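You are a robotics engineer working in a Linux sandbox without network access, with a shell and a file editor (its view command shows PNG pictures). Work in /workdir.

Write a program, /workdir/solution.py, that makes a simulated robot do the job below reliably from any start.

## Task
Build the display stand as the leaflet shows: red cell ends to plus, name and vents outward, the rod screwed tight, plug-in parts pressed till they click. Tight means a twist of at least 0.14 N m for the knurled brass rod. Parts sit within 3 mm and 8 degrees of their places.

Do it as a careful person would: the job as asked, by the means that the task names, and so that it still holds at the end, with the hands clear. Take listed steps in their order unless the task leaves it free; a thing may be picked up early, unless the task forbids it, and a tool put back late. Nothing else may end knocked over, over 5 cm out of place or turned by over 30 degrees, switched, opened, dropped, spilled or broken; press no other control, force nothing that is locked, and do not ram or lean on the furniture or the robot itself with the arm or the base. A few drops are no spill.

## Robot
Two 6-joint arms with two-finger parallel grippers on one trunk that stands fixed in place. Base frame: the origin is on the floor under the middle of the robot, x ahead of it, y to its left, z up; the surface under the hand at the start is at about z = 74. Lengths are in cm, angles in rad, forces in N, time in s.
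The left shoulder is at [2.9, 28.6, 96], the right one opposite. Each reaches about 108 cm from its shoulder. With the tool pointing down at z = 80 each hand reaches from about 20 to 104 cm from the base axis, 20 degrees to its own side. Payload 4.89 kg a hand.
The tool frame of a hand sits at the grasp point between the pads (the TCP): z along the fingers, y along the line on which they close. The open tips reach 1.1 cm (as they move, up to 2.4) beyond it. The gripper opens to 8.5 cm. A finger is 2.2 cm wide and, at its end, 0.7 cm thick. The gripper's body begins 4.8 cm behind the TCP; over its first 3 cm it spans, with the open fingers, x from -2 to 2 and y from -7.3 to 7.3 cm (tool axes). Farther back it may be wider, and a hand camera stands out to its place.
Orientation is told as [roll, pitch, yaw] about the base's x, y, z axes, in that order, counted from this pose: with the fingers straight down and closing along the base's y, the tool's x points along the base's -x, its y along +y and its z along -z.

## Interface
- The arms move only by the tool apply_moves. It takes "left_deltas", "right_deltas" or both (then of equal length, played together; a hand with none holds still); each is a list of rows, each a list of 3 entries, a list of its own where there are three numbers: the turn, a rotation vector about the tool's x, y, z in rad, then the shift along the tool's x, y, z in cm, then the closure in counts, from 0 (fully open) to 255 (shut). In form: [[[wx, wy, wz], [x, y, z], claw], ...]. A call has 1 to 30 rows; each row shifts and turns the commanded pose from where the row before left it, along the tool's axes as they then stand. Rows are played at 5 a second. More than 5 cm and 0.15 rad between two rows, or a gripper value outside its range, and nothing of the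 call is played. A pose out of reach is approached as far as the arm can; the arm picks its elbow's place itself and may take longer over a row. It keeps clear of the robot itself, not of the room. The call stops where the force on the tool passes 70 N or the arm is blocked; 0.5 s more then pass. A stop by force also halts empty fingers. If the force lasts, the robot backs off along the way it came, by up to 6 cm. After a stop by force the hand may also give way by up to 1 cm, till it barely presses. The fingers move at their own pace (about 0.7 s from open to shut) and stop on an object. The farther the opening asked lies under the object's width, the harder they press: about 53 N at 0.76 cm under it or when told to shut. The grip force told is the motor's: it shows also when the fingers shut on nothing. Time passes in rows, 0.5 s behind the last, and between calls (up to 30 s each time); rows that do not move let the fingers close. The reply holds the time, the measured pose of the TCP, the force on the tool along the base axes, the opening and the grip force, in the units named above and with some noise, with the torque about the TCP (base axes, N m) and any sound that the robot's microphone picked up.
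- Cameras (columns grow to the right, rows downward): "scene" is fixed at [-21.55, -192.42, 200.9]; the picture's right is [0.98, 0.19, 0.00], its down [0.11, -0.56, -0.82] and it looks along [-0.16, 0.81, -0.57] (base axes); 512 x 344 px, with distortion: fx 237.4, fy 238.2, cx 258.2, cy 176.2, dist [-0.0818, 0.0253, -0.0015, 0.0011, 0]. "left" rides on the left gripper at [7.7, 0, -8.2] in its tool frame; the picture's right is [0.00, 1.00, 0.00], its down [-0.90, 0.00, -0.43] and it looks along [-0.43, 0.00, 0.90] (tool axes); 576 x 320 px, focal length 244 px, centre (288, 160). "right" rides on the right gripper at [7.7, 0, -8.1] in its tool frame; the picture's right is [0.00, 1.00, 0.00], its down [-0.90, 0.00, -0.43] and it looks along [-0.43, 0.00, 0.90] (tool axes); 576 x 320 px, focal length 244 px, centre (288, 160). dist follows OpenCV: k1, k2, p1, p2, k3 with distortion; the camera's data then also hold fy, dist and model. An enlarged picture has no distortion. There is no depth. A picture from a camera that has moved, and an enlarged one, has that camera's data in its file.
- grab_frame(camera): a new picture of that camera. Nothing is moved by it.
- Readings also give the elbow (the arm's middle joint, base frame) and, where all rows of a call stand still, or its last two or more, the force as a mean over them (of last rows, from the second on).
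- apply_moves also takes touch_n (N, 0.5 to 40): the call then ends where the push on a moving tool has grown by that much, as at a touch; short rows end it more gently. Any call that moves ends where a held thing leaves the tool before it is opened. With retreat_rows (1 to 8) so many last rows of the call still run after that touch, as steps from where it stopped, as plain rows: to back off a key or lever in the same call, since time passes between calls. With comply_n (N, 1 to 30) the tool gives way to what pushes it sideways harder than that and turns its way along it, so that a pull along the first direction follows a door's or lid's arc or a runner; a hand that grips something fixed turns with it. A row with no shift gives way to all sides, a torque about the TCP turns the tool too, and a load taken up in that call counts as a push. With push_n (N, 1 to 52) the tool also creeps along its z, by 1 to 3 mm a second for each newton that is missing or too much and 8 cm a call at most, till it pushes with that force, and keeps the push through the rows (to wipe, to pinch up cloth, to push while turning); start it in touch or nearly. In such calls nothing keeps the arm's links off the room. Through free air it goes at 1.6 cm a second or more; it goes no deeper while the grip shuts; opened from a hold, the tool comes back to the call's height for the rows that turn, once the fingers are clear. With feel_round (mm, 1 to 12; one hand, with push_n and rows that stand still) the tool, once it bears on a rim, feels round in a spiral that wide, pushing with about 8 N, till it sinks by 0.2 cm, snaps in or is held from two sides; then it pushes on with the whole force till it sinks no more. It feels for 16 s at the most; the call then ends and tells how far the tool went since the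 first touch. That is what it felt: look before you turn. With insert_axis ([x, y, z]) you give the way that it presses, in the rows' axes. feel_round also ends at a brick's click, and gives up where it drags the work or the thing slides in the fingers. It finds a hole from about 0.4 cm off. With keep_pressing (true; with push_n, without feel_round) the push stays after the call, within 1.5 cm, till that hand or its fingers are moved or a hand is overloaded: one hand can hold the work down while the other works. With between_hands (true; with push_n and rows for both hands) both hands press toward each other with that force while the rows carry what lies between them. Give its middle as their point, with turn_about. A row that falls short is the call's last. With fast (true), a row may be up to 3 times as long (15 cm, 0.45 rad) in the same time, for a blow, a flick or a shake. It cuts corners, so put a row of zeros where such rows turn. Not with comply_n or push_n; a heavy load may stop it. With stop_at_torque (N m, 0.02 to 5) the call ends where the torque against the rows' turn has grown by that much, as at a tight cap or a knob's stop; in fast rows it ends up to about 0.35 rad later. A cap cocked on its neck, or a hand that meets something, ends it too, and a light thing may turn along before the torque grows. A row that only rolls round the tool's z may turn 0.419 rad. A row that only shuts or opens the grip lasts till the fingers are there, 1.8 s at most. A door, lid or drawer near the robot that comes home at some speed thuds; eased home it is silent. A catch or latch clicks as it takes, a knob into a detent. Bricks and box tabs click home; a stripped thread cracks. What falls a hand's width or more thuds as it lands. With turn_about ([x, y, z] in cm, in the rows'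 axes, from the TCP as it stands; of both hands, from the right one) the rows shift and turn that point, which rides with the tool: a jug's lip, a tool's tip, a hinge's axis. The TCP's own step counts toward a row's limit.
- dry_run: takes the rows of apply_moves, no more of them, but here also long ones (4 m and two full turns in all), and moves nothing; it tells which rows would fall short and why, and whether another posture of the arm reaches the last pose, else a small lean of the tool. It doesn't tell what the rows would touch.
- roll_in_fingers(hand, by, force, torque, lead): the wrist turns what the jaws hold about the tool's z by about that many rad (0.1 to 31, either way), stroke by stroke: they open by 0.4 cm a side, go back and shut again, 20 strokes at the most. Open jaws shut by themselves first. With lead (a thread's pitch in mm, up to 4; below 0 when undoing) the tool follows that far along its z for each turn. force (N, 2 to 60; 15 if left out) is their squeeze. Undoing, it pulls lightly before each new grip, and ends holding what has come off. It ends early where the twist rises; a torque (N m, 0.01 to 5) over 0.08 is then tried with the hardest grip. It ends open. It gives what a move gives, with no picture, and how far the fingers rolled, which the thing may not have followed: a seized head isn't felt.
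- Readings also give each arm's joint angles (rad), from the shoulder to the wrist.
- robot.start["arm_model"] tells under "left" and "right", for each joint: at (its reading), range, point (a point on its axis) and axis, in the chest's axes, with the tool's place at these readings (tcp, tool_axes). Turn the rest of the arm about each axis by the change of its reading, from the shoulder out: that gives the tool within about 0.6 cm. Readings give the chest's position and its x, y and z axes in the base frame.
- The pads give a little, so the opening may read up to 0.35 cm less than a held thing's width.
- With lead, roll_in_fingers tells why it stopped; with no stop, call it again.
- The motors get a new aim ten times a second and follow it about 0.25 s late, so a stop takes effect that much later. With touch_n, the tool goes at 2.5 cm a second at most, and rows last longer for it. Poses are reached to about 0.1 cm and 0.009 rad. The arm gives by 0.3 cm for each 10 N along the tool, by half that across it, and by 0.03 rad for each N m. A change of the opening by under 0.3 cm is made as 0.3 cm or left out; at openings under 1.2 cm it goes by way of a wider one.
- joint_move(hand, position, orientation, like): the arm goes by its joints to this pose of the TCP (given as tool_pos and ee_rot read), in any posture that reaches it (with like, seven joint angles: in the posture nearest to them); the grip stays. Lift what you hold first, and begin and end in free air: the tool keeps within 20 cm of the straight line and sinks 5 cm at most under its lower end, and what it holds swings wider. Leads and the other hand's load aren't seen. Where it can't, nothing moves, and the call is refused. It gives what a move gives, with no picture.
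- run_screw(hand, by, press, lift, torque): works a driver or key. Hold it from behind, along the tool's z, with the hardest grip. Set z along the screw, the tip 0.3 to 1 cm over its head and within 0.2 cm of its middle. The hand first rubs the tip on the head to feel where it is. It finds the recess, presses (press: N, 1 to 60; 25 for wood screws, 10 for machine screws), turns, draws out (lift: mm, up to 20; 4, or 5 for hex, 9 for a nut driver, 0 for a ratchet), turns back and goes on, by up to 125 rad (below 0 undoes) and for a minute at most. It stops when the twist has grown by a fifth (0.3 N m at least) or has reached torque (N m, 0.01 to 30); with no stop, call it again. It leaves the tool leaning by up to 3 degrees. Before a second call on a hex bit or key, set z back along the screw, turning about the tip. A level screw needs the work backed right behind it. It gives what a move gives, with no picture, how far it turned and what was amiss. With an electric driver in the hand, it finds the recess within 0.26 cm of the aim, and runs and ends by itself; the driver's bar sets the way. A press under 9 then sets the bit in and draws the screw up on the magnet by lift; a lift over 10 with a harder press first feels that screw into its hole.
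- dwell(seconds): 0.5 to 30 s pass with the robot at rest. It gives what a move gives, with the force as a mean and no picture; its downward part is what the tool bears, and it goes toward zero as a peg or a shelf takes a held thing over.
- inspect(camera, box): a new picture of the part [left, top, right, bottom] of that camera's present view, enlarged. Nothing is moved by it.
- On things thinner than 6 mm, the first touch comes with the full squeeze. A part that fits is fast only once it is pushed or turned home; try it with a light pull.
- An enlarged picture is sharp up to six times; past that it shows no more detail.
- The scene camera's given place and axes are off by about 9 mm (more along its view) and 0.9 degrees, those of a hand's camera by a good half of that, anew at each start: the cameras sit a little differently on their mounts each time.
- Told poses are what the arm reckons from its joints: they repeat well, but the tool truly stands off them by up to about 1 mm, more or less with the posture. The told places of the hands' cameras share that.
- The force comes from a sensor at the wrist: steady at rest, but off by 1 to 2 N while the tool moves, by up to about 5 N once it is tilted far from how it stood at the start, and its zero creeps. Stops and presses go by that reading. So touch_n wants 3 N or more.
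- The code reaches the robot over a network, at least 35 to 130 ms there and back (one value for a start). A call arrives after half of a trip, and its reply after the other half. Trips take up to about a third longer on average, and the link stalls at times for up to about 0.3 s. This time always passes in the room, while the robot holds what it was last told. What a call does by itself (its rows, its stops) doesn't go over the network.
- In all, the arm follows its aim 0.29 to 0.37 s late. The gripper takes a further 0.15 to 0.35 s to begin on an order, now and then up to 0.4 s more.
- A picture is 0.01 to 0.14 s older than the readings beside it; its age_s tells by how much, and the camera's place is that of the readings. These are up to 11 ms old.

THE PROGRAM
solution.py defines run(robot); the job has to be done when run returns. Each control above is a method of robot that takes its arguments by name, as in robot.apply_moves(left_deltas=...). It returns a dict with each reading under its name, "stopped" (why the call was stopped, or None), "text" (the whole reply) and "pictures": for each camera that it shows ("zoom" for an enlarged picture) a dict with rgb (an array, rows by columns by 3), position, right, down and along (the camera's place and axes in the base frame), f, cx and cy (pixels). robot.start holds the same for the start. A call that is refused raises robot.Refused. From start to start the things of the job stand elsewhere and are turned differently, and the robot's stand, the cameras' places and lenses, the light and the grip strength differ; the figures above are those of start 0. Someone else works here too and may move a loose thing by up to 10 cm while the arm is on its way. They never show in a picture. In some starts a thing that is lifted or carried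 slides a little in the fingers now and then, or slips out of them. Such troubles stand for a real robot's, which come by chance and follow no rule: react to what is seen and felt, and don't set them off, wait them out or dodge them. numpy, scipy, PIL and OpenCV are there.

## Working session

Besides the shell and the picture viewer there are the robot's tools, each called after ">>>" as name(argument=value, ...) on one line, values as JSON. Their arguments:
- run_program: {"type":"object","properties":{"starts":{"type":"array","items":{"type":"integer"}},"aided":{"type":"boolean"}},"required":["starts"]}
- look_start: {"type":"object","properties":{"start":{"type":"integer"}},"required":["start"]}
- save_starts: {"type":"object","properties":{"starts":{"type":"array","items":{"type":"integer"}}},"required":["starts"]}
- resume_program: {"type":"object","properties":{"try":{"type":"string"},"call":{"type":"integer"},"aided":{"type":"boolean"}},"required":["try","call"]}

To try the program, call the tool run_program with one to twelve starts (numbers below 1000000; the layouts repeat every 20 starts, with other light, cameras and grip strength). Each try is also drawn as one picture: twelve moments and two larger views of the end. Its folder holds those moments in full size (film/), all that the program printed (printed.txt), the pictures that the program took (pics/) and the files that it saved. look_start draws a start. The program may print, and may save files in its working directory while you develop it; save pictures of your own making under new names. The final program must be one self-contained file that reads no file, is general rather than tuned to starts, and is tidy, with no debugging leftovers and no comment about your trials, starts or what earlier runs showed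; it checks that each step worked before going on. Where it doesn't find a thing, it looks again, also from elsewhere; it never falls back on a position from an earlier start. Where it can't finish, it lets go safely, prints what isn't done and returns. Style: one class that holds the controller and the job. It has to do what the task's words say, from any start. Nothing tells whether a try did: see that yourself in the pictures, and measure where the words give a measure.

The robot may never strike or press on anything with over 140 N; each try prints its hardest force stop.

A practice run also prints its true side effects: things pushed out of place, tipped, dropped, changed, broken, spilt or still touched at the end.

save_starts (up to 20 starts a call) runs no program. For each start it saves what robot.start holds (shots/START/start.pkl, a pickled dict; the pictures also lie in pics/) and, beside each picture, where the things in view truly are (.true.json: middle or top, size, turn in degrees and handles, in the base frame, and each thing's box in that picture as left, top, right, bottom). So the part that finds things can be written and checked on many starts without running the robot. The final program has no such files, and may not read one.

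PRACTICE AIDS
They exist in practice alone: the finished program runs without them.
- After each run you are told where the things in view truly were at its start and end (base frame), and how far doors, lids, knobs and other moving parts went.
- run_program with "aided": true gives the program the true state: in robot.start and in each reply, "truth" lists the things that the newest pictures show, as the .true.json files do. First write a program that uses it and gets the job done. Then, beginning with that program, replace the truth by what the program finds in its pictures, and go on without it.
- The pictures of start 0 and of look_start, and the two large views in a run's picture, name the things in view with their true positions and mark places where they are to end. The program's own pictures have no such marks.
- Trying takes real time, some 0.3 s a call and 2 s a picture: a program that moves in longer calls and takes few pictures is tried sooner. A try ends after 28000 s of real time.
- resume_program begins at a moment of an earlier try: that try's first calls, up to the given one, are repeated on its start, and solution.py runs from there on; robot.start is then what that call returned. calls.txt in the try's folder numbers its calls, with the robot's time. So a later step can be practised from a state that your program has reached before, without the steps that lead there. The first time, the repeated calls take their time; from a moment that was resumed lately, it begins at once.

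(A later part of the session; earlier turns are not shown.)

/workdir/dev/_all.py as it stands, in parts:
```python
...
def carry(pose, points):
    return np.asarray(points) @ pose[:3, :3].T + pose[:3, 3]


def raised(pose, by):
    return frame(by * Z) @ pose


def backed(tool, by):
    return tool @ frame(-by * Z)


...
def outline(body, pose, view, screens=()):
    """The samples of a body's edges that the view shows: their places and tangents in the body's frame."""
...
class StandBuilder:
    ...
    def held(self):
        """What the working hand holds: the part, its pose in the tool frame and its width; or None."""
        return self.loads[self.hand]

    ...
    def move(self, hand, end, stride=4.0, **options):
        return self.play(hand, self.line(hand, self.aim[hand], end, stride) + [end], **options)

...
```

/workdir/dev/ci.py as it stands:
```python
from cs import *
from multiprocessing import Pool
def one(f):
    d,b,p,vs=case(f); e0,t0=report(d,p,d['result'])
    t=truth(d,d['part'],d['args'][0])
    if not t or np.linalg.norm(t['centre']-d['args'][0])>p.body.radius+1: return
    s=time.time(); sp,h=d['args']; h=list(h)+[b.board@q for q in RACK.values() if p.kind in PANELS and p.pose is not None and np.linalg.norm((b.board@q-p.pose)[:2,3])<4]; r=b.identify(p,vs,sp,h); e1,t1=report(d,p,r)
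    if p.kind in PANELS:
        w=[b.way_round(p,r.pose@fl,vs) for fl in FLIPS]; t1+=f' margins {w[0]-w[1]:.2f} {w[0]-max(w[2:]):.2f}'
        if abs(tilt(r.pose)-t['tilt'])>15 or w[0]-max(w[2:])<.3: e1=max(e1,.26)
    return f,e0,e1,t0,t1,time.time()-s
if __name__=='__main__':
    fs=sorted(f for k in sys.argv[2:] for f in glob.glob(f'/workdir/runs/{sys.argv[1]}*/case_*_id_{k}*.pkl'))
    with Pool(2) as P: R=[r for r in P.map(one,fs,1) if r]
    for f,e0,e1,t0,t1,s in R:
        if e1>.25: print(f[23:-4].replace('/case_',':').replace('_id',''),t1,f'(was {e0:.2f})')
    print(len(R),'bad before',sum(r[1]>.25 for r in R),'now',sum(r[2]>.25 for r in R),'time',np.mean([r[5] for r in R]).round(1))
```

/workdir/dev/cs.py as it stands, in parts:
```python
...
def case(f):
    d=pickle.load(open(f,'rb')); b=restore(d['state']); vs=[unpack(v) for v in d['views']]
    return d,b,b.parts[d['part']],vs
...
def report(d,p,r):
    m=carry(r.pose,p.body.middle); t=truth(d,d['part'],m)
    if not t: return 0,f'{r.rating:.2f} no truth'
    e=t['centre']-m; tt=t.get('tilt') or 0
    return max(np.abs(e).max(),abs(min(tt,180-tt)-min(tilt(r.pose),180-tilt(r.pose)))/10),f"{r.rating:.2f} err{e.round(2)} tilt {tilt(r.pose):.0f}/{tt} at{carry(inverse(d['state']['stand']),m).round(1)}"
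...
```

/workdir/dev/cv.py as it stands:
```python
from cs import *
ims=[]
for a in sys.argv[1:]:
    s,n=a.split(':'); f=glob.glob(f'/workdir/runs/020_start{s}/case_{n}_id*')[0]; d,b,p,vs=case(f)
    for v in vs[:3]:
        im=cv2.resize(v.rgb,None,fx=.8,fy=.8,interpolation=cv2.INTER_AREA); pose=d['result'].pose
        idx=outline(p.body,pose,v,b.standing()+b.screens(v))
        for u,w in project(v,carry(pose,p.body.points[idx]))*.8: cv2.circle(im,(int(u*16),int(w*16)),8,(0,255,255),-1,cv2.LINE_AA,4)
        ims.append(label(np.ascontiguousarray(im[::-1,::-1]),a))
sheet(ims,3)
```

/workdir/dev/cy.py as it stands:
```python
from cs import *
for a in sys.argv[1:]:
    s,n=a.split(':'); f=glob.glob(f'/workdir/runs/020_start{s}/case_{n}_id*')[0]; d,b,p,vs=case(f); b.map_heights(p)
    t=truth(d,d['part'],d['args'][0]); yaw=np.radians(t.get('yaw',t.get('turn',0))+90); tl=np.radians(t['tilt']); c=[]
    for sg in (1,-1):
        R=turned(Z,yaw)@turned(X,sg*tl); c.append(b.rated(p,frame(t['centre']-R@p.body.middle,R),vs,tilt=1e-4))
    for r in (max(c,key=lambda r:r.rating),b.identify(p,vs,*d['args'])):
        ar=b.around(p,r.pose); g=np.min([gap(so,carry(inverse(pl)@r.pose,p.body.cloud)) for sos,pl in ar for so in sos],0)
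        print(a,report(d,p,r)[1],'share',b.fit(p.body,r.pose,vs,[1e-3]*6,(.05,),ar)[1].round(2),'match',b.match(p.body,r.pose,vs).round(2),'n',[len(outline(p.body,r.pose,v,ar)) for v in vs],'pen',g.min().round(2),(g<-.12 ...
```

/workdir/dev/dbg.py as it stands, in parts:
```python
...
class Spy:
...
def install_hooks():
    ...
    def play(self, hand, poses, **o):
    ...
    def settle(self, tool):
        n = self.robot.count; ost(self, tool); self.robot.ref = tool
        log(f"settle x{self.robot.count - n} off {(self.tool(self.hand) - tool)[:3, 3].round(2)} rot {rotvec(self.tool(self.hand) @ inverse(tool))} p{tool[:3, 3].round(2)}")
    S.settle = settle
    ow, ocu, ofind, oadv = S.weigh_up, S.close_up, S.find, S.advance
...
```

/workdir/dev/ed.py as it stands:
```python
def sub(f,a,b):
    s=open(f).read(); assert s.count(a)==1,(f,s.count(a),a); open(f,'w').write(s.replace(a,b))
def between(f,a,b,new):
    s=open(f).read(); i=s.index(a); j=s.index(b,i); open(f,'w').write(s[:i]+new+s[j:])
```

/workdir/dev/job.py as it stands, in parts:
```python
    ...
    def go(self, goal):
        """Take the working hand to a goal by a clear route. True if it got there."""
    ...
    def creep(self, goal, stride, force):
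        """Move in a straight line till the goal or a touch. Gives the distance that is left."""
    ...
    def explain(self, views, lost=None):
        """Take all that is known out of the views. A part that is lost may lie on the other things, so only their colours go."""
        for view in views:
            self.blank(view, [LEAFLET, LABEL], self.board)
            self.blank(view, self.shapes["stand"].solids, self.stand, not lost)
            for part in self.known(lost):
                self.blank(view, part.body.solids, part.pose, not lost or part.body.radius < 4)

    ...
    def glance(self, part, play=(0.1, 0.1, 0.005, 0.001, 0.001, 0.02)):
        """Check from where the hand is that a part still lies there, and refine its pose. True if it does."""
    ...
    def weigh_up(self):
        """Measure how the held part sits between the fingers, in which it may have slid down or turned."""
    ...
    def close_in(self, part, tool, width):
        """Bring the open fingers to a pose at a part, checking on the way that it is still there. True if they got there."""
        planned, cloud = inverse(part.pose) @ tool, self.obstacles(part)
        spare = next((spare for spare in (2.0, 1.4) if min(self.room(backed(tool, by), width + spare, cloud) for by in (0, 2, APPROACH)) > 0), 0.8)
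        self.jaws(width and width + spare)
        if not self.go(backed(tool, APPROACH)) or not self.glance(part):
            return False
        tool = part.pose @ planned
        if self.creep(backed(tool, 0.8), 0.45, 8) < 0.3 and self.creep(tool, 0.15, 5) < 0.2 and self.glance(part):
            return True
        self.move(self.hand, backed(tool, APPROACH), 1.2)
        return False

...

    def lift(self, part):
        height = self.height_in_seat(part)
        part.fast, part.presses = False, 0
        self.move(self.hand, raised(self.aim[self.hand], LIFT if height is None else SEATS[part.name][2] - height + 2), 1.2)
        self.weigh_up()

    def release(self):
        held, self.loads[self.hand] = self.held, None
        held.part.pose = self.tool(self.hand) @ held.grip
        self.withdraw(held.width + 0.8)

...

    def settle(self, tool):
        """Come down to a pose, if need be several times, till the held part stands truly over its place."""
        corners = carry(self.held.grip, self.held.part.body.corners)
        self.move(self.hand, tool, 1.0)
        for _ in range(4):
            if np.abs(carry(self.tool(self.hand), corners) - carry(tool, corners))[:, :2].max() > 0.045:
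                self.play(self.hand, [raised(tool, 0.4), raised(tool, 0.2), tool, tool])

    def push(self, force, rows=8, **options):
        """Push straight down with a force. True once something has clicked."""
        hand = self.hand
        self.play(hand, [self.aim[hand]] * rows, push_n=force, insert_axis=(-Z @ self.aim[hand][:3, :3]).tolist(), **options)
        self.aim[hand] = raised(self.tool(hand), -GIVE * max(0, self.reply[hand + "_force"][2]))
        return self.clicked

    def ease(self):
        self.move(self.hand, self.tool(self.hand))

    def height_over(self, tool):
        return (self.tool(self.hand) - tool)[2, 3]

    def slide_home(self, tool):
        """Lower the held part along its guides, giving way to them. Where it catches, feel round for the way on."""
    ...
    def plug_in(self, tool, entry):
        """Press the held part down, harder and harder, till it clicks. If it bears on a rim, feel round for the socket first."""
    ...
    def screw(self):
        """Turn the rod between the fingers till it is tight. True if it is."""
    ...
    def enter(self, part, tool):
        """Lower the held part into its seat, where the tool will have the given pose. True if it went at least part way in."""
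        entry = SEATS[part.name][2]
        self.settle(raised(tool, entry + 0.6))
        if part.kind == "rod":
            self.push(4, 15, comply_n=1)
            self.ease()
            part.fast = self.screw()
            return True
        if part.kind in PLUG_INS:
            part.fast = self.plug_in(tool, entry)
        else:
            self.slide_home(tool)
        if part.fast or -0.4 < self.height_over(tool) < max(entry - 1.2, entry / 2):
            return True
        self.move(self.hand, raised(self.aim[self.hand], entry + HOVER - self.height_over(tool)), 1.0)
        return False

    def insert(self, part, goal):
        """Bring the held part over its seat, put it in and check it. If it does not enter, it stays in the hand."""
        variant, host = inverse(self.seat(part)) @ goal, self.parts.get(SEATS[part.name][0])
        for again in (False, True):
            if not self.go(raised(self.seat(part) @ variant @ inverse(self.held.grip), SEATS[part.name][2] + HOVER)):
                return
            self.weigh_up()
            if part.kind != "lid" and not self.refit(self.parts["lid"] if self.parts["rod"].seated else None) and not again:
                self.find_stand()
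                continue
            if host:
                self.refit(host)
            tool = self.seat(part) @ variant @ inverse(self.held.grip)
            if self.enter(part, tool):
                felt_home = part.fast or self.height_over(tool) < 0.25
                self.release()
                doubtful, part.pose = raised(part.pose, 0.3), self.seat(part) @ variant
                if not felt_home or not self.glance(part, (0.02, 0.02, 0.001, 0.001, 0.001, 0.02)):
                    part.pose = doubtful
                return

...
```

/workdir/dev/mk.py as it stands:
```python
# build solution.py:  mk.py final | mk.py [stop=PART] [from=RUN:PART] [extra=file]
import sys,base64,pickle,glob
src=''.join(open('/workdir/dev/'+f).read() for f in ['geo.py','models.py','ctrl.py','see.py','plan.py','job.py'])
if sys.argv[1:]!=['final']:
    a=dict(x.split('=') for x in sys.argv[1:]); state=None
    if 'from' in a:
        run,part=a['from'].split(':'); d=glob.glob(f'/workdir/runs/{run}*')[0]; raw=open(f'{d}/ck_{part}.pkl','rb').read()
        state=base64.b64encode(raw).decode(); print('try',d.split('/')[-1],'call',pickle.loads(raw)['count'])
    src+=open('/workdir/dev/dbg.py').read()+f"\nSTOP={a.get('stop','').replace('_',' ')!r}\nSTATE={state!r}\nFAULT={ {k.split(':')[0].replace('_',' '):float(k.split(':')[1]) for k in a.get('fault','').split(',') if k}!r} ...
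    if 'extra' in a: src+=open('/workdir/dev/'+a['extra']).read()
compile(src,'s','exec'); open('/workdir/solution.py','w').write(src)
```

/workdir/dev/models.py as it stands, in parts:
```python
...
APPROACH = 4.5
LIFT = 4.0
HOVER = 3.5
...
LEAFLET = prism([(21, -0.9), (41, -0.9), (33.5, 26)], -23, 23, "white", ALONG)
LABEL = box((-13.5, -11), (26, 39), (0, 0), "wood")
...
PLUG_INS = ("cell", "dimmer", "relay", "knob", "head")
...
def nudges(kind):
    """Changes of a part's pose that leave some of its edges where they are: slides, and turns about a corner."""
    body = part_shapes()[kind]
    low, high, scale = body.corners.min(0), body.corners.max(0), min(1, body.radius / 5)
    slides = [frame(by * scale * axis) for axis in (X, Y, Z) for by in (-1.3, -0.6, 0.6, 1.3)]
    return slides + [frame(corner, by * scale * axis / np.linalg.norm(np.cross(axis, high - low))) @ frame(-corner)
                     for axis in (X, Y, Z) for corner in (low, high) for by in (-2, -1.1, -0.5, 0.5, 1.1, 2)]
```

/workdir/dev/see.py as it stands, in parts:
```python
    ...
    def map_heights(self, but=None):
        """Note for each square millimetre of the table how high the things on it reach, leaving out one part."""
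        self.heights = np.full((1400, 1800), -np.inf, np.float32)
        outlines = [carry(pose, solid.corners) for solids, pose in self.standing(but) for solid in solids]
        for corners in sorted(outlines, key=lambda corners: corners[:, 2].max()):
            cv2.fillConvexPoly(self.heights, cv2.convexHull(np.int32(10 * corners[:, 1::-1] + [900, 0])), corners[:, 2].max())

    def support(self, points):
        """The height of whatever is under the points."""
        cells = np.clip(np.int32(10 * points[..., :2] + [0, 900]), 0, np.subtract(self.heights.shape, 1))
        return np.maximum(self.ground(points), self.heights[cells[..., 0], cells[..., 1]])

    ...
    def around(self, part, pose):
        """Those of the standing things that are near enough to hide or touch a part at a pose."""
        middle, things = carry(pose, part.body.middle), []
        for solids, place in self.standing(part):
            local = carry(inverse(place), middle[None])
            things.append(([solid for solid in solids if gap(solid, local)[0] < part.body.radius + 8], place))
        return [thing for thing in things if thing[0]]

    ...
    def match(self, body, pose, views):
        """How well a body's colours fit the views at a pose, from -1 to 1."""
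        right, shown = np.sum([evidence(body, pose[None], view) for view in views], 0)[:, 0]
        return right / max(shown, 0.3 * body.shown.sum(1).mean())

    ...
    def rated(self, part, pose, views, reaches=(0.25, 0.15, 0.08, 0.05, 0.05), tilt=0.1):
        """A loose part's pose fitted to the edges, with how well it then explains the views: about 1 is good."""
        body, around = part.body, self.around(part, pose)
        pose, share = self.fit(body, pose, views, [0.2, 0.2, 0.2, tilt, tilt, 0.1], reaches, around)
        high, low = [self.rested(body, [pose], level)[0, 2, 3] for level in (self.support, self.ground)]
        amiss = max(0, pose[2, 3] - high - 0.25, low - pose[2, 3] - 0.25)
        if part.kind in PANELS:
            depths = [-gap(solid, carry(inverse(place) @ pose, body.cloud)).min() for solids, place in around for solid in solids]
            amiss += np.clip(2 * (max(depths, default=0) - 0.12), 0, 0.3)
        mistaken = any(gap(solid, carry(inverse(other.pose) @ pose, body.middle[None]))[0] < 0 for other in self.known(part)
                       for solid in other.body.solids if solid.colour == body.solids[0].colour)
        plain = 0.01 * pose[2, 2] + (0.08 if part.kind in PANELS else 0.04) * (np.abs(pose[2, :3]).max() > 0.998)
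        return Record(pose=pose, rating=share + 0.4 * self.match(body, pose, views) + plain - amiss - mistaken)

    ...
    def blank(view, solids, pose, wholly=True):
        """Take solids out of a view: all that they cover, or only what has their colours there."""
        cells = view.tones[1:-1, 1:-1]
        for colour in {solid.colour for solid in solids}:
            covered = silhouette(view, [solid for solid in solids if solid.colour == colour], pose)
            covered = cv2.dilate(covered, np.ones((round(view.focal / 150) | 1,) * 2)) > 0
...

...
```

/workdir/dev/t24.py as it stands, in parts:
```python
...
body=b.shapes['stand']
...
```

```bash
cd /workdir/dev; cat > e6.py <<'E'
from ed import *
sub('see.py','''        plain = 0.01 *''','''        shown = np.mean([len(outline(body, pose, view, around)) for view in views]) / body.sharp.sum()
        plain = 0.01 *''')
sub('see.py','rating=share + 0.4 * self.match(body, pose, views) + plain - amiss - mistaken)','rating=share * min(1, shown / 0.22) + 0.4 * self.match(body, pose, views) + plain - amiss - mistaken, shown=shown)')
between('job.py','    def lift(self, part):','    def release(self)','''    def lift(self, part):
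        """Raise the held part clear of whatever it stands in or on."""
        self.map_heights(part)
        points = carry(part.pose, part.body.cloud)
        depth = max((self.support(points + 0.4 * way) - points[:, 2]).max() for way in (X, -X, Y, -Y))
        part.fast, part.presses = False, 0
        self.move(self.hand, raised(self.aim[self.hand], max(LIFT, depth + 1.5)), 1.2)
        self.weigh_up()

''')
sub('job.py','''            self.blank(view, [LEAFLET, LABEL], self.board)
''','''            self.blank(view, [LEAFLET, LABEL], self.board, not lost)
''')
between('job.py','        if not self.go(backed(tool, APPROACH)) or not self.glance(part):','        self.move(self.hand, backed(tool, APPROACH), 1.2)\n        return False','''        if not self.go(backed(tool, APPROACH)) or not self.glance(part) and width:
            return False
        tool = part.pose @ planned
        if self.creep(backed(tool, 0.8), 0.45, 8) < 0.3 and self.creep(tool, 0.15, 5) < 0.2 and (not width or self.glance(part)):
            return True
''')
between('job.py','    def settle(self, tool):','    def push(self','''    def settle(self, tool):
        """Come down to a pose, if need be several times, till the held part stands truly over its place. False at a touch."""
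        corners = carry(self.held.grip, self.held.part.body.corners)
        if not self.move(self.hand, tool, 0.6, touch_n=12):
            return False
        for _ in range(4):
            if np.abs(carry(self.tool(self.hand), corners) - carry(tool, corners))[:, :2].max() > 0.045:
                self.play(self.hand, [raised(tool, 0.4), raised(tool, 0.2), tool, tool])
        return True

''')
between('job.py','        self.settle(raised(tool, entry + 0.6))','    def insert(self','''        if self.settle(raised(tool, entry + 0.6)):
            if part.kind == "rod":
                self.push(4, 15, comply_n=1)
                self.ease()
                part.fast = self.screw()
                return True
            if part.kind in PLUG_INS:
                part.fast = self.plug_in(tool, entry)
            else:
                self.slide_home(tool)
            if part.fast or -0.4 < self.height_over(tool) < max(entry - 1.2, entry / 2):
                return True
        self.move(self.hand, raised(self.aim[self.hand], max(2, entry + HOVER - self.height_over(tool))), 1.0)
        return False

''')
sub('dbg.py',"n = self.robot.count; ost(self, tool); self.robot.ref = tool","n = self.robot.count; ok = ost(self, tool); self.robot.ref = tool")
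sub('dbg.py',"""p{tool[:3, 3].round(2)}")
    S.settle""","""p{tool[:3, 3].round(2)}"); return ok
    S.settle""")
E
python3 e6.py; cat > cz.py <<'E'
from cs import *
res=collections.defaultdict(list)
for f in sorted(glob.glob('/workdir/runs/020*/case_*_id_*.pkl')):
    d,b,p,vs=case(f); e,_=report(d,p,d['result'])
    if e<.3 and d['result'].rating>.6: b.map_heights(p); r=b.rated(p,d['result'].pose,vs,(.04,)); res[p.kind].append(r.shown)
for k,v in res.items(): print(k,len(v),np.sort(v)[:4].round(2),np.median(v).round(2))
E
export OMP_NUM_THREADS=1 OPENBLAS_NUM_THREADS=1; python3 cz.py; cat t21.py | head -30; cat t24.py | head -20
```

```text
long panel 40 [0.5  0.56 0.57 0.58] 0.64
end panel 14 [0.29 0.29 0.48 0.5 ] 0.6
rod 13 [0.9  1.05 1.05 1.08] 1.17
weight 3 [0.41 0.63 0.72] 0.63
relay 33 [0.39 0.39 0.4  0.4 ] 0.46
lid 5 [0.52 0.59 0.63 0.65] 0.63
knob 6 [0.73 0.75 0.75 0.79] 0.77
cell 3 [1.1  1.18 1.2 ] 1.18
dimmer 11 [0.46 0.51 0.51 0.53] 0.66
flange 16 [0.2  0.61 0.62 0.63] 0.69
from t14 import *
b=scene(7); p=b.parts['dimmer']
for n in ('weight','front cell','back cell'): q=b.parts[n]; q.pose=b.seat(q); q.seated=True
b.hand='left'; print(p.pose, carry(inverse(b.board),p.pose[:3,3]))
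src=b.reacher('left',p,p.pose,LIFT)
ok=[n for n in range(len(grasps('dimmer'))) if src(n)]
for n in ok: g=grasps('dimmer')[n]; print(n,g.width,g.pose[:3,3],g.pose[:3,2],src(n).tool[:3,2])
for targets in b.stopovers(p,p.pose,False):
    st=b.transfers('left',p,src,targets,'rest'); print(len(targets),len(st), targets[0][2,:3] if targets else '')
cloud=b.obstacles(p); whole=np.r_[cloud,carry(p.pose,p.body.cloud)]
for n,g in enumerate(grasps('dimmer')):
    T=p.pose@g.pose
    if g.width>1 and T[2,2]<-.8 and g.cost<.9 and n%3==0:
        print(n,g.width,T[:3,2].round(2),T[:3,0].round(2),[round(b.room(T,g.width+.8,c),2) for c in (cloud,whole)],[round(b.room(backed(T,k),g.width+.8,whole),2) for k in (1.5,3)],[bool(b.posture('left',x)) for x in (T,backed(T,APPROACH),raised(T,LIFT))],b.reaches('left',T,cloud))
from har import *
import json,glob
d='/workdir/runs/020_start36/pics/'; b=builder(16)
def shot(n):
    j=json.load(open(f'{d}{n:03d}_zoom.json')); j['rgb']=np.array(Image.open(f'{d}{n:03d}_zoom.png').convert('RGB')); return j
j=json.load(open(d+'000_left.json')); b.mount['left']=inverse(b.aim['left'])@b.told_camera(j); print(b.mount['left'][:3,3])
b.mount['left']=builder(16).mount['left']
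V=lambda n:b.view('left',shot(n))
w1=b.stitched([V(n) for n in (4,5,6,7)]); w2=b.stitched([V(n) for n in (9,10,11,12)]); close=[V(n) for n in (15,17,20,22,25,27)]
body=b.shapes['stand']
for name,vs in (('w1',[w1]),('w12',[w1,w2]),('close',close)):
    for k in range(3):
        t=time.time(); p=b.spot_stand(vs); print(name,p if p is None else (p[:3,3].round(2),rotvec(p)[2].round(2),b.match(body,p,vs).round(2)),round(time.time()-t,1))
print(b.match(body,frame((77,-3,74.9)),[w1]),b.match(body,frame((77,-3,74.9)),close))
print(b.calibrate('left',close,p)[1],b.lens['left'])
```

```bash
cd /workdir/dev; python3 - <<'E'
from ed import *
sub('see.py',' - amiss - mistaken, shown=shown)',' - amiss - mistaken)')
E
python3 mk.py stop=none
```

```text
(no output)
```

>>> run_program(starts=[100,101,102,103,104,105,106,107,108,109], aided=false)

```text
start 100: the program ran to its end; ended at 1185 s after 522 calls; force stops 0; side effects: none; picture: runs/021_start100/film.png
truly, at the start (base frame, cm): ballast weight middle [60.6, -4.8, 75.7], turned -97.0 degrees; name panel middle [77.0, 22.5, 77.1], turned -90.0 degrees; vent panel middle [82.0, 22.5, 77.1], turned -90.0 degrees; end panel middle [87.0, 28.0, 77.1], turned -90.0 degrees; end panel middle [87.0, 16.5, 77.1], turned -90.0 degrees; stand lid middle [83.1, -34.2, 75.8], turned -110.0 degrees; brass flange middle [70.0, -20.0, 75.4], turned -90.0 degrees; green cell middle [62.2, 11.8, 75.6], turned 53.0 degrees; green cell middle [66.9, 21.0, 75.6], turned -90.0 degrees; dimmer board middle [56.2, 22.3, 75.5], turned -68.0 degrees; orange relay middle [89.9, 34.7, 75.7], turned -15.0 degrees; knurled brass rod middle [68.8, -38.8, 75.8], turned 4.0 degrees; padded rod head middle [71.2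, -31.8, 75.8], turned -154.0 degrees; dimmer knob middle [63.1, -23.5, 75.7], turned 113.0 degrees; stand floor middle [72.0, -3.0, 79.4], turned -90.0 degrees
truly, at the end (base frame, cm): ballast weight middle [72.1, -3.0, 76.7], turned -159.0 degrees; name panel middle [67.3, -2.9, 78.1], turned -90.0 degrees; vent panel middle [76.9, -3.0, 78.1], turned -90.0 degrees; end panel middle [72.0, 6.6, 78.1], turned -180.0 degrees; end panel middle [72.1, -12.6, 78.1], turned -180.0 degrees; stand lid middle [72.1, -3.0, 81.2], turned -90.0 degrees; brass flange middle [72.1, -3.0, 82.6], turned -87.0 degrees; green cell middle [74.0, 2.5, 77.0], turned -90.0 degrees; green cell middle [70.2, 2.5, 77.0], turned -90.0 degrees; dimmer board middle [72.1, -9.0, 79.0], turned -90.0 degrees; orange relay middle [72.1, -10.5, 77.5], turned -90.0 degrees; knurled brass rod middle [72.1, -3.0, 88.1], turned 109.0 degrees; padded rod head middle [72.1, -3.0, 93.1], turned -149.0 degrees; dimmer knob middle [72.1, -7.7, 81.8], turned 42.0 degrees
The stand is built.
real 2288s

start 101: the program ran to its end; ended at 1041 s after 475 calls; force stops 0; side effects: none; picture: runs/021_start101/film.png
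truly, at the start (base frame, cm): ballast weight middle [52.1, -8.2, 75.3], turned 123.0 degrees; name panel middle [72.0, 27.5, 77.1], turned -90.0 degrees; vent panel middle [77.0, 27.5, 77.1], turned -90.0 degrees; end panel middle [82.0, 33.0, 77.1], turned -90.0 degrees; end panel middle [82.0, 21.5, 77.1], turned -90.0 degrees; stand lid middle [76.5, -24.5, 75.8], turned -90.0 degrees; brass flange middle [65.0, -15.0, 75.4], turned -90.0 degrees; green cell middle [54.2, -0.4, 75.6], turned 133.0 degrees; green cell middle [49.8, 28.0, 74.7], turned 171.0 degrees; dimmer board middle [63.0, 34.0, 76.0], turned 175.0 degrees; orange relay middle [69.2, 41.4, 75.7], turned 62.0 degrees; knurled brass rod middle [65.3, -26.5, 75.8], turned 8.0 degrees; padded rod head middle [65.3, -33.8, 75.8], turned 105.0 degrees; dimmer knob middle [55.6, -19.9, 75.7], turned 89.0 degrees; stand floor middle [67.0, 2.0, 79.4], turned -90.0 degrees; blue project board middle [69.5, 2.0, 74.9], turned -90.0 degrees
truly, at the end (base frame, cm): name panel middle [62.3, 2.0, 78.1], turned -90.0 degrees; vent panel middle [71.9, 2.0, 78.1], turned -90.0 degrees; end panel middle [67.1, 11.5, 78.1], turned 0.0 degrees; end panel middle [67.1, -7.7, 78.1], turned 0.0 degrees; stand lid middle [67.0, 1.9, 81.2], turned -90.0 degrees; brass flange middle [67.1, 1.9, 82.6], turned -87.0 degrees; green cell middle [65.2, 7.5, 77.0], turned -90.0 degrees; dimmer board middle [67.1, -4.0, 79.0], turned -90.0 degrees; orange relay middle [67.1, -5.5, 77.5], turned 90.0 degrees; knurled brass rod middle [67.1, 2.0, 88.1], turned 123.0 degrees; padded rod head middle [67.1, 2.0, 93.1], turned 95.0 degrees; dimmer knob middle [67.1, -2.7, 81.8], turned 7.0 degrees
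The stand is built.
real 1932s

start 102: the program ran to its end; ended at 1019 s after 476 calls; force stops 0; side effects: none; picture: runs/021_start102/film.png
truly, at the start (base frame, cm): ballast weight middle [45.6, -5.3, 74.8], turned 47.0 degrees; name panel middle [72.0, 22.5, 77.1], turned -90.0 degrees; vent panel middle [77.0, 22.5, 77.1], turned -90.0 degrees; end panel middle [82.0, 28.0, 77.1], turned -90.0 degrees; end panel middle [82.0, 16.5, 77.1], turned -90.0 degrees; stand lid middle [76.5, -29.5, 75.8], turned -90.0 degrees; brass flange middle [65.0, -20.0, 75.4], turned -90.0 degrees; green cell middle [63.6, 15.5, 75.6], turned 43.0 degrees; green cell middle [47.0, 20.6, 74.7], turned -26.0 degrees; dimmer board middle [63.8, 28.6, 76.0], turned 38.0 degrees; knurled brass rod middle [65.0, -27.0, 79.8], turned -90.0 degrees; padded rod head middle [66.7, -38.8, 75.8], turned -113.0 degrees; dimmer knob middle [45.5, -19.3, 74.8], turned 123.0 degrees; stand floor middle [67.0, -3.0, 79.4], turned -90.0 degrees; blue project board middle [69.5, -3.0, 74.9], turned -90.0 degrees
truly, at the end (base frame, cm): ballast weight middle [67.0, -2.9, 76.7], turned -11.0 degrees; name panel middle [62.2, -2.9, 78.1], turned -90.0 degrees; vent panel middle [71.8, -3.0, 78.1], turned -90.0 degrees; end panel middle [67.1, 6.6, 78.1], turned -180.0 degrees; end panel middle [67.1, -12.6, 78.1], turned 0.0 degrees; stand lid middle [67.1, -2.9, 81.2], turned -90.0 degrees; brass flange middle [67.1, -2.9, 82.6], turned -41.0 degrees; green cell middle [69.0, 2.5, 77.0], turned -90.0 degrees; green cell middle [65.2, 2.5, 77.0], turned -90.0 degrees; dimmer board middle [67.1, -9.0, 79.0], turned -90.0 degrees; knurled brass rod middle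 [67.1, -3.0, 88.1], turned -149.0 degrees; padded rod head middle [67.1, -3.0, 93.1], turned -113.0 degrees; dimmer knob middle [67.1, -7.7, 81.8], turned 47.0 degrees
The stand is built.
real 1821s

start 103: the program ran to its end; ended at 1251 s after 586 calls; force stops 0; side effects: none; picture: runs/021_start103/film.png
truly, at the start (base frame, cm): ballast weight middle [48.6, -6.2, 75.7], turned 73.0 degrees; name panel middle [67.0, 22.5, 77.1], turned -90.0 degrees; vent panel middle [72.0, 22.5, 77.1], turned -90.0 degrees; end panel middle [77.0, 28.0, 77.1], turned -90.0 degrees; end panel middle [77.0, 16.5, 77.1], turned -90.0 degrees; stand lid middle [71.5, -29.5, 75.8], turned -90.0 degrees; brass flange middle [60.0, -20.0, 75.4], turned -90.0 degrees; green cell middle [57.5, 15.3, 75.6], turned -132.0 degrees; orange relay middle [65.5, 39.3, 74.7], turned -7.0 degrees; knurled brass rod middle [60.0, -27.0, 79.8], turned -90.0 degrees; padded rod head middle [62.9, -35.8, 75.8], turned 101.0 degrees; dimmer knob middle [49.5, -32.8, 75.7], turned 41.0 degrees; stand floor middle [62.0, -3.0, 79.4], turned -90.0 degrees; blue project board middle [64.5, -3.0, 74.9], turned -90.0 degrees; blue t-shirt middle [79.8, 52.3, 78.4], its own corners (two of the hem, then the upper outer ends) [[79.0, 61.7, 74.3], [81.6, 51.3, 74.2], [66.9, 60.4, 75.2], [85.7, 59.2, 74.1]], the middle of its top edge [76.6, 41.3, 74.5], 12% lying open; stand leaflet middle [92.8, -1.6, 87.3], turned -89.0 degrees
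truly, at the end (base frame, cm): name panel middle [57.2, -3.0, 78.1], turned -90.0 degrees; vent panel middle [66.8, -3.1, 78.1], turned -90.0 degrees; end panel middle [62.0, 6.5, 78.1], turned 0.0 degrees; end panel middle [62.1, -12.6, 78.1], turned 0.0 degrees; stand lid middle [62.0, -3.0, 81.2], turned -90.0 degrees; brass flange middle [62.0, -3.1, 82.6], turned -131.0 degrees; green cell middle [60.1, 2.4, 77.0], turned -90.0 degrees; orange relay middle [62.1, -10.6, 77.5], turned 90.0 degrees; knurled brass rod middle [62.0, -3.1, 88.1], turned -160.0 degrees; padded rod head middle [62.0, -3.1, 93.1], turned 93.0 degrees; dimmer knob middle [62.0, -7.8, 81.8], turned -11.0 degrees
Trouble: the left panel slipped out of the fingers.
The stand is built.
real 2252s

start 104: the program ran to its end; ended at 1280 s after 570 calls; force stops 0; side effects: none; picture: runs/021_start104/film.png
truly, at the start (base frame, cm): ballast weight middle [52.3, -1.7, 75.7], turned 105.0 degrees; name panel middle [67.0, 17.5, 77.1], turned -90.0 degrees; vent panel middle [72.0, 17.5, 77.1], turned -90.0 degrees; end panel middle [77.0, 23.0, 77.1], turned -90.0 degrees; end panel middle [77.0, 11.5, 77.1], turned -90.0 degrees; stand lid middle [76.6, -42.1, 75.8], turned 156.0 degrees; brass flange middle [60.0, -25.0, 75.4], turned -90.0 degrees; green cell middle [51.3, -10.7, 75.6], turned -81.0 degrees; orange relay middle [61.0, 25.5, 75.7], turned -90.0 degrees; knurled brass rod middle [55.6, -47.2, 75.5], turned -85.0 degrees; padded rod head middle [65.0, -22.2, 75.8], turned 93.0 degrees; dimmer knob middle [47.8, -28.3, 75.4], turned -15.0 degrees; blue t-shirt middle [79.8, 47.3, 78.4], its own corners (two of the hem, then the upper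 outer ends) [[79.0, 56.7, 74.3], [81.6, 46.3, 74.2], [66.9, 55.4, 75.2], [85.7, 54.2, 74.1]], the middle of its top edge [76.6, 36.3, 74.5], 12% lying open; stand floor middle [62.0, -8.0, 79.4], turned -90.0 degrees; blue project board middle [64.5, -8.0, 74.9], turned -90.0 degrees; stand leaflet middle [93.0, -6.0, 87.3], turned -90.0 degrees
truly, at the end (base frame, cm): name panel middle [57.2, -8.0, 78.1], turned -90.0 degrees; vent panel middle [66.8, -8.1, 78.1], turned -90.0 degrees; end panel middle [62.0, 1.6, 78.1], turned -180.0 degrees; end panel middle [62.1, -17.6, 78.1], turned -180.0 degrees; stand lid middle [62.1, -8.0, 81.2], turned -89.0 degrees; brass flange middle [62.1, -8.0, 82.6], turned -131.0 degrees; orange relay middle [62.1, -15.5, 77.6], turned 89.0 degrees; knurled brass rod middle [62.1, -8.0, 88.1], turned 25.0 degrees; padded rod head middle [62.1, -8.0, 93.1], turned 154.0 degrees; dimmer knob middle [62.1, -12.7, 81.8], turned -68.0 degrees
Trouble: the weight slipped out of the fingers.
Trouble: the relay slipped out of the fingers.
The stand is built.
real 2222s

start 105: the program ran to its end; ended at 1281 s after 535 calls; force stops 0; side effects: none; picture: runs/021_start105/film.png
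truly, at the start (base frame, cm): ballast weight middle [54.4, 16.8, 75.7], turned 31.0 degrees; name panel middle [67.0, 27.5, 77.1], turned -90.0 degrees; vent panel middle [72.0, 27.5, 77.1], turned -90.0 degrees; end panel middle [77.0, 33.0, 77.1], turned -90.0 degrees; end panel middle [77.0, 21.5, 77.1], turned -90.0 degrees; stand lid middle [73.1, -31.0, 75.8], turned 77.0 degrees; brass flange middle [60.0, -15.0, 75.4], turned -90.0 degrees; green cell middle [56.9, 26.0, 75.6], turned -90.0 degrees; dimmer board middle [51.6, 34.2, 76.0], turned -176.0 degrees; orange relay middle [71.7, 40.5, 75.7], turned 142.0 degrees; knurled brass rod middle [56.9, -36.0, 75.8], turned 156.0 degrees; padded rod head middle [62.7, -33.7, 75.8], turned 94.0 degrees; dimmer knob middle [51.6, -27.9, 75.7], turned 92.0 degrees; stand floor middle [62.0, 2.0, 79.4], turned -90.0 degrees; blue project board middle [64.5, 2.0, 74.9], turned -90.0 degrees; blue t-shirt middle [79.8, 57.3, 78.4], its own corners (two of the hem, then the upper outer ends) [[79.0, 66.7, 74.3], [81.6, 56.3, 74.2], [66.9, 65.4, 75.2], [85.7, 64.2, 74.1]], the middle of its top edge [76.6, 46.3, 74.5], 12% lying open
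truly, at the end (base frame, cm): ballast weight middle [62.0, 2.0, 76.7], turned 96.0 degrees; name panel middle [57.1, 2.1, 78.1], turned -90.0 degrees; vent panel middle [66.8, 1.9, 78.1], turned -90.0 degrees; end panel middle [62.0, 11.6, 78.1], turned 179.0 degrees; end panel middle [61.9, -7.5, 78.1], turned 180.0 degrees; stand lid middle [61.9, 2.0, 81.2], turned -90.0 degrees; brass flange middle [61.9, 2.0, 82.6], turned -87.0 degrees; green cell middle [63.9, 7.5, 77.0], turned -90.0 degrees; dimmer board middle [61.9, -4.0, 79.0], turned -90.0 degrees; orange relay middle [61.9, -5.5, 77.6], turned -90.0 degrees; knurled brass rod middle [61.9, 2.0, 88.1], turned 42.0 degrees; padded rod head middle [62.0, 2.0, 93.1], turned 77.0 degrees; dimmer knob middle [61.9, -2.7, 81.8], turned 19.0 degrees
Trouble: the weight slipped out of the fingers.
Trouble: the name panel slipped out of the fingers.
The stand is built.
real 2589s

start 106: the program ran to its end; ended at 1174 s after 485 calls; force stops 0; side effects: none; picture: runs/021_start106/film.png
truly, at the start (base frame, cm): ballast weight middle [60.8, -6.9, 75.7], turned -70.0 degrees; name panel middle [77.0, 27.5, 77.1], turned -90.0 degrees; vent panel middle [82.0, 27.5, 77.1], turned -90.0 degrees; end panel middle [87.0, 33.0, 77.1], turned -90.0 degrees; end panel middle [87.0, 21.5, 77.1], turned -90.0 degrees; stand lid middle [81.5, -24.5, 75.8], turned -90.0 degrees; brass flange middle [70.0, -15.0, 75.4], turned -90.0 degrees; green cell middle [69.3, 17.4, 75.6], turned 6.0 degrees; green cell middle [47.7, 21.1, 74.7], turned 17.0 degrees; dimmer board middle [61.1, 35.6, 76.0], turned -166.0 degrees; orange relay middle [75.9, 40.7, 75.7], turned 77.0 degrees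; knurled brass rod middle [72.5, -33.8, 75.8], turned -111.0 degrees; padded rod head middle [71.6, -23.0, 75.8], turned -115.0 degrees; stand floor middle [72.0, 2.0, 79.4], turned -90.0 degrees; blue project board middle [74.5, 2.0, 74.9], turned -90.0 degrees
truly, at the end (base frame, cm): ballast weight middle [72.1, 2.0, 76.7], turned -123.0 degrees; name panel middle [63.5, 1.7, 75.2], turned -91.0 degrees; vent panel middle [82.0, 27.5, 77.1], turned -90.0 degrees; end panel middle [87.0, 33.0, 77.1], turned -90.0 degrees; end panel middle [87.0, 21.5, 77.1], turned -90.0 degrees; stand lid middle [81.5, -24.5, 75.8], turned -90.0 degrees; brass flange middle [70.0, -15.0, 75.4], turned -90.0 degrees; green cell middle [74.0, 7.5, 77.0], turned -90.0 degrees; green cell middle [70.2, 7.5, 77.0], turned -90.0 degrees; dimmer board middle [72.1, -4.0, 79.0], turned -90.0 degrees; orange relay middle [72.1, -5.5, 77.5], turned 90.0 degrees; padded rod head middle [71.6, -23.0, 75.8], turned -115.0 degrees; dimmer knob middle [44.1, -20.5, 74.8], turned -163.0 degrees
Trouble: the back cell slipped out of the fingers.
Trouble: the name panel slipped out of the fingers.
Stopped: the name panel does not go in.
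Not fitted: name panel, vent panel, left panel, right panel, lid, flange, rod, knob, head.
real 2320s

start 107: the program ran to its end; ended at 1401 s after 631 calls; force stops 0; side effects: none; picture: runs/021_start107/film.png
truly, at the start (base frame, cm): name panel middle [62.0, 32.5, 77.1], turned -90.0 degrees; vent panel middle [67.0, 32.5, 77.1], turned -90.0 degrees; end panel middle [72.0, 38.0, 77.1], turned -90.0 degrees; end panel middle [72.0, 26.5, 77.1], turned -90.0 degrees; stand lid middle [66.5, -19.5, 75.8], turned -90.0 degrees; brass flange middle [55.0, -10.0, 75.4], turned -90.0 degrees; green cell middle [46.2, 10.9, 75.6], turned -147.0 degrees; green cell middle [51.9, 31.0, 75.6], turned -90.0 degrees; orange relay middle [63.0, 48.9, 74.7], turned -174.0 degrees; knurled brass rod middle [56.9, -16.1, 75.8], turned 12.0 degrees; padded rod head middle [55.6, -27.3, 75.8], turned 171.0 degrees; dimmer knob middle [46.3, -6.9, 75.7], turned 107.0 degrees; stand floor middle [57.0, 7.0, 79.4], turned -90.0 degrees; blue project board middle [59.5, 7.0, 74.9], turned -90.0 degrees; blue t-shirt middle [74.8, 62.3, 78.4], its own corners (two of the hem, then the upper outer ends) [[74.0, 71.7, 74.3], [76.6, 61.3, 74.2], [61.9, 70.4, 75.2], [80.7, 69.2, 74.1]], the middle of its top edge [71.6, 51.3, 74.5], 12% lying open; stand leaflet middle [88.0, 7.0, 87.3], turned -90.0 degrees
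truly, at the end (base frame, cm): name panel middle [52.2, 7.0, 78.1], turned -90.0 degrees; vent panel middle [61.9, 7.0, 78.1], turned -90.0 degrees; end panel middle [57.0, 16.6, 78.1], turned 0.0 degrees; end panel middle [57.1, -2.6, 78.1], turned 0.0 degrees; stand lid middle [57.0, 7.0, 81.2], turned -90.0 degrees; green cell middle [58.9, 12.5, 77.0], turned -90.0 degrees; orange relay middle [57.0, -0.5, 77.5], turned -91.0 degrees; knurled brass rod middle [57.0, 7.0, 88.1], turned 37.0 degrees; padded rod head middle [57.0, 7.0, 93.1], turned 168.0 degrees; dimmer knob middle [57.0, 2.3, 81.8], turned 10.0 degrees
The stand is built.
real 2453s

start 108: the program ran to its end; ended at 1437 s after 655 calls; force stops 0; side effects: none; picture: runs/021_start108/film.png
truly, at the start (base frame, cm): ballast weight middle [54.4, -6.5, 74.8], turned 114.0 degrees; name panel middle [77.0, 22.5, 77.1], turned -90.0 degrees; vent panel middle [82.0, 22.5, 77.1], turned -90.0 degrees; end panel middle [87.0, 28.0, 77.1], turned -90.0 degrees; end panel middle [87.0, 16.5, 77.1], turned -90.0 degrees; stand lid middle [83.2, -29.7, 75.8], turned -90.0 degrees; brass flange middle [70.0, -20.0, 75.4], turned -90.0 degrees; green cell middle [55.5, 16.1, 74.7], turned 162.0 degrees; green cell middle [69.3, 12.6, 75.6], turned 138.0 degrees; dimmer board middle [55.7, 32.0, 75.5], turned -22.0 degrees; orange relay middle [79.9, 38.8, 74.7], turned 27.0 degrees; knurled brass rod middle [70.6, -28.2, 75.8], turned -150.0 degrees; padded rod head middle [71.0, -39.7, 75.8], turned 23.0 degrees; dimmer knob middle [46.2, -30.3, 74.8], turned -17.0 degrees; stand floor middle [72.0, -3.0, 79.4], turned -90.0 degrees; blue project board middle [74.5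, -3.0, 74.9], turned -90.0 degrees
truly, at the end (base frame, cm): ballast weight middle [72.0, -3.0, 76.7], turned 55.0 degrees; name panel middle [67.2, -2.9, 78.1], turned -90.0 degrees; vent panel middle [76.8, -3.0, 78.1], turned -90.0 degrees; end panel middle [71.9, 6.6, 78.1], turned 0.0 degrees; end panel middle [72.0, -12.6, 78.1], turned 0.0 degrees; stand lid middle [71.9, -3.1, 81.2], turned -90.0 degrees; brass flange middle [72.0, -3.0, 82.6], turned -42.0 degrees; green cell middle [73.9, 2.5, 77.0], turned -90.0 degrees; green cell middle [70.1, 2.5, 77.0], turned -90.0 degrees; dimmer board middle [72.0, -9.0, 79.0], turned -90.0 degrees; orange relay middle [72.0, -10.5, 77.5], turned 90.0 degrees; knurled brass rod middle [72.0, -3.0, 88.1], turned -118.0 degrees; padded rod head middle [72.0, -3.0, 93.1], turned 9.0 degrees; dimmer knob middle [72.0, -7.7, 81.8], turned -94.0 degrees
The stand is built.
real 2582s

start 109: the program ran to its end; ended at 1085 s after 519 calls; force stops 0; side effects: none; picture: runs/021_start109/film.png
truly, at the start (base frame, cm): ballast weight middle [71.9, 7.3, 75.7], turned 20.0 degrees; name panel middle [82.0, 17.5, 77.1], turned -90.0 degrees; vent panel middle [87.0, 17.5, 77.1], turned -90.0 degrees; end panel middle [92.0, 23.0, 77.1], turned -90.0 degrees; end panel middle [92.0, 11.5, 77.1], turned -90.0 degrees; stand lid middle [91.0, -39.1, 75.8], turned -12.0 degrees; brass flange middle [75.0, -25.0, 75.4], turned -90.0 degrees; green cell middle [64.8, 14.3, 75.6], turned -88.0 degrees; green cell middle [58.5, 17.1, 74.7], turned 144.0 degrees; dimmer board middle [63.0, 27.5, 75.6], turned 84.0 degrees; orange relay middle [93.2, 30.7, 75.7], turned 130.0 degrees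; knurled brass rod middle [75.0, -37.3, 75.8], turned 3.0 degrees; padded rod head middle [74.3, -43.6, 75.8], turned -166.0 degrees; dimmer knob middle [62.8, -32.0, 75.3], turned 9.0 degrees; stand floor middle [77.0, -8.0, 79.4], turned -90.0 degrees; blue project board middle [79.5, -8.0, 74.9], turned -90.0 degrees
truly, at the end (base frame, cm): ballast weight middle [77.1, -8.1, 76.7], turned 105.0 degrees; name panel middle [72.3, -8.0, 78.1], turned -90.0 degrees; vent panel middle [81.9, -7.9, 78.1], turned -90.0 degrees; end panel middle [77.0, 1.6, 78.1], turned -180.0 degrees; end panel middle [77.1, -17.6, 78.1], turned 0.0 degrees; stand lid middle [77.1, -8.0, 81.2], turned -90.0 degrees; brass flange middle [77.2, -8.0, 82.6], turned -130.0 degrees; green cell middle [75.2, -2.5, 77.0], turned -90.0 degrees; green cell middle [79.0, -2.5, 77.0], turned -90.0 degrees; dimmer board middle [77.1, -14.0, 79.0], turned -90.0 degrees; orange relay middle [77.1, -15.5, 77.5], turned 90.0 degrees; knurled brass rod middle [77.1, -8.0, 88.1], turned 127.0 degrees; padded rod head middle [77.1, -8.0, 93.1], turned -168.0 degrees; dimmer knob middle [77.1, -12.7, 81.8], turned -54.0 degrees
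The stand is built.
real 1939s
```

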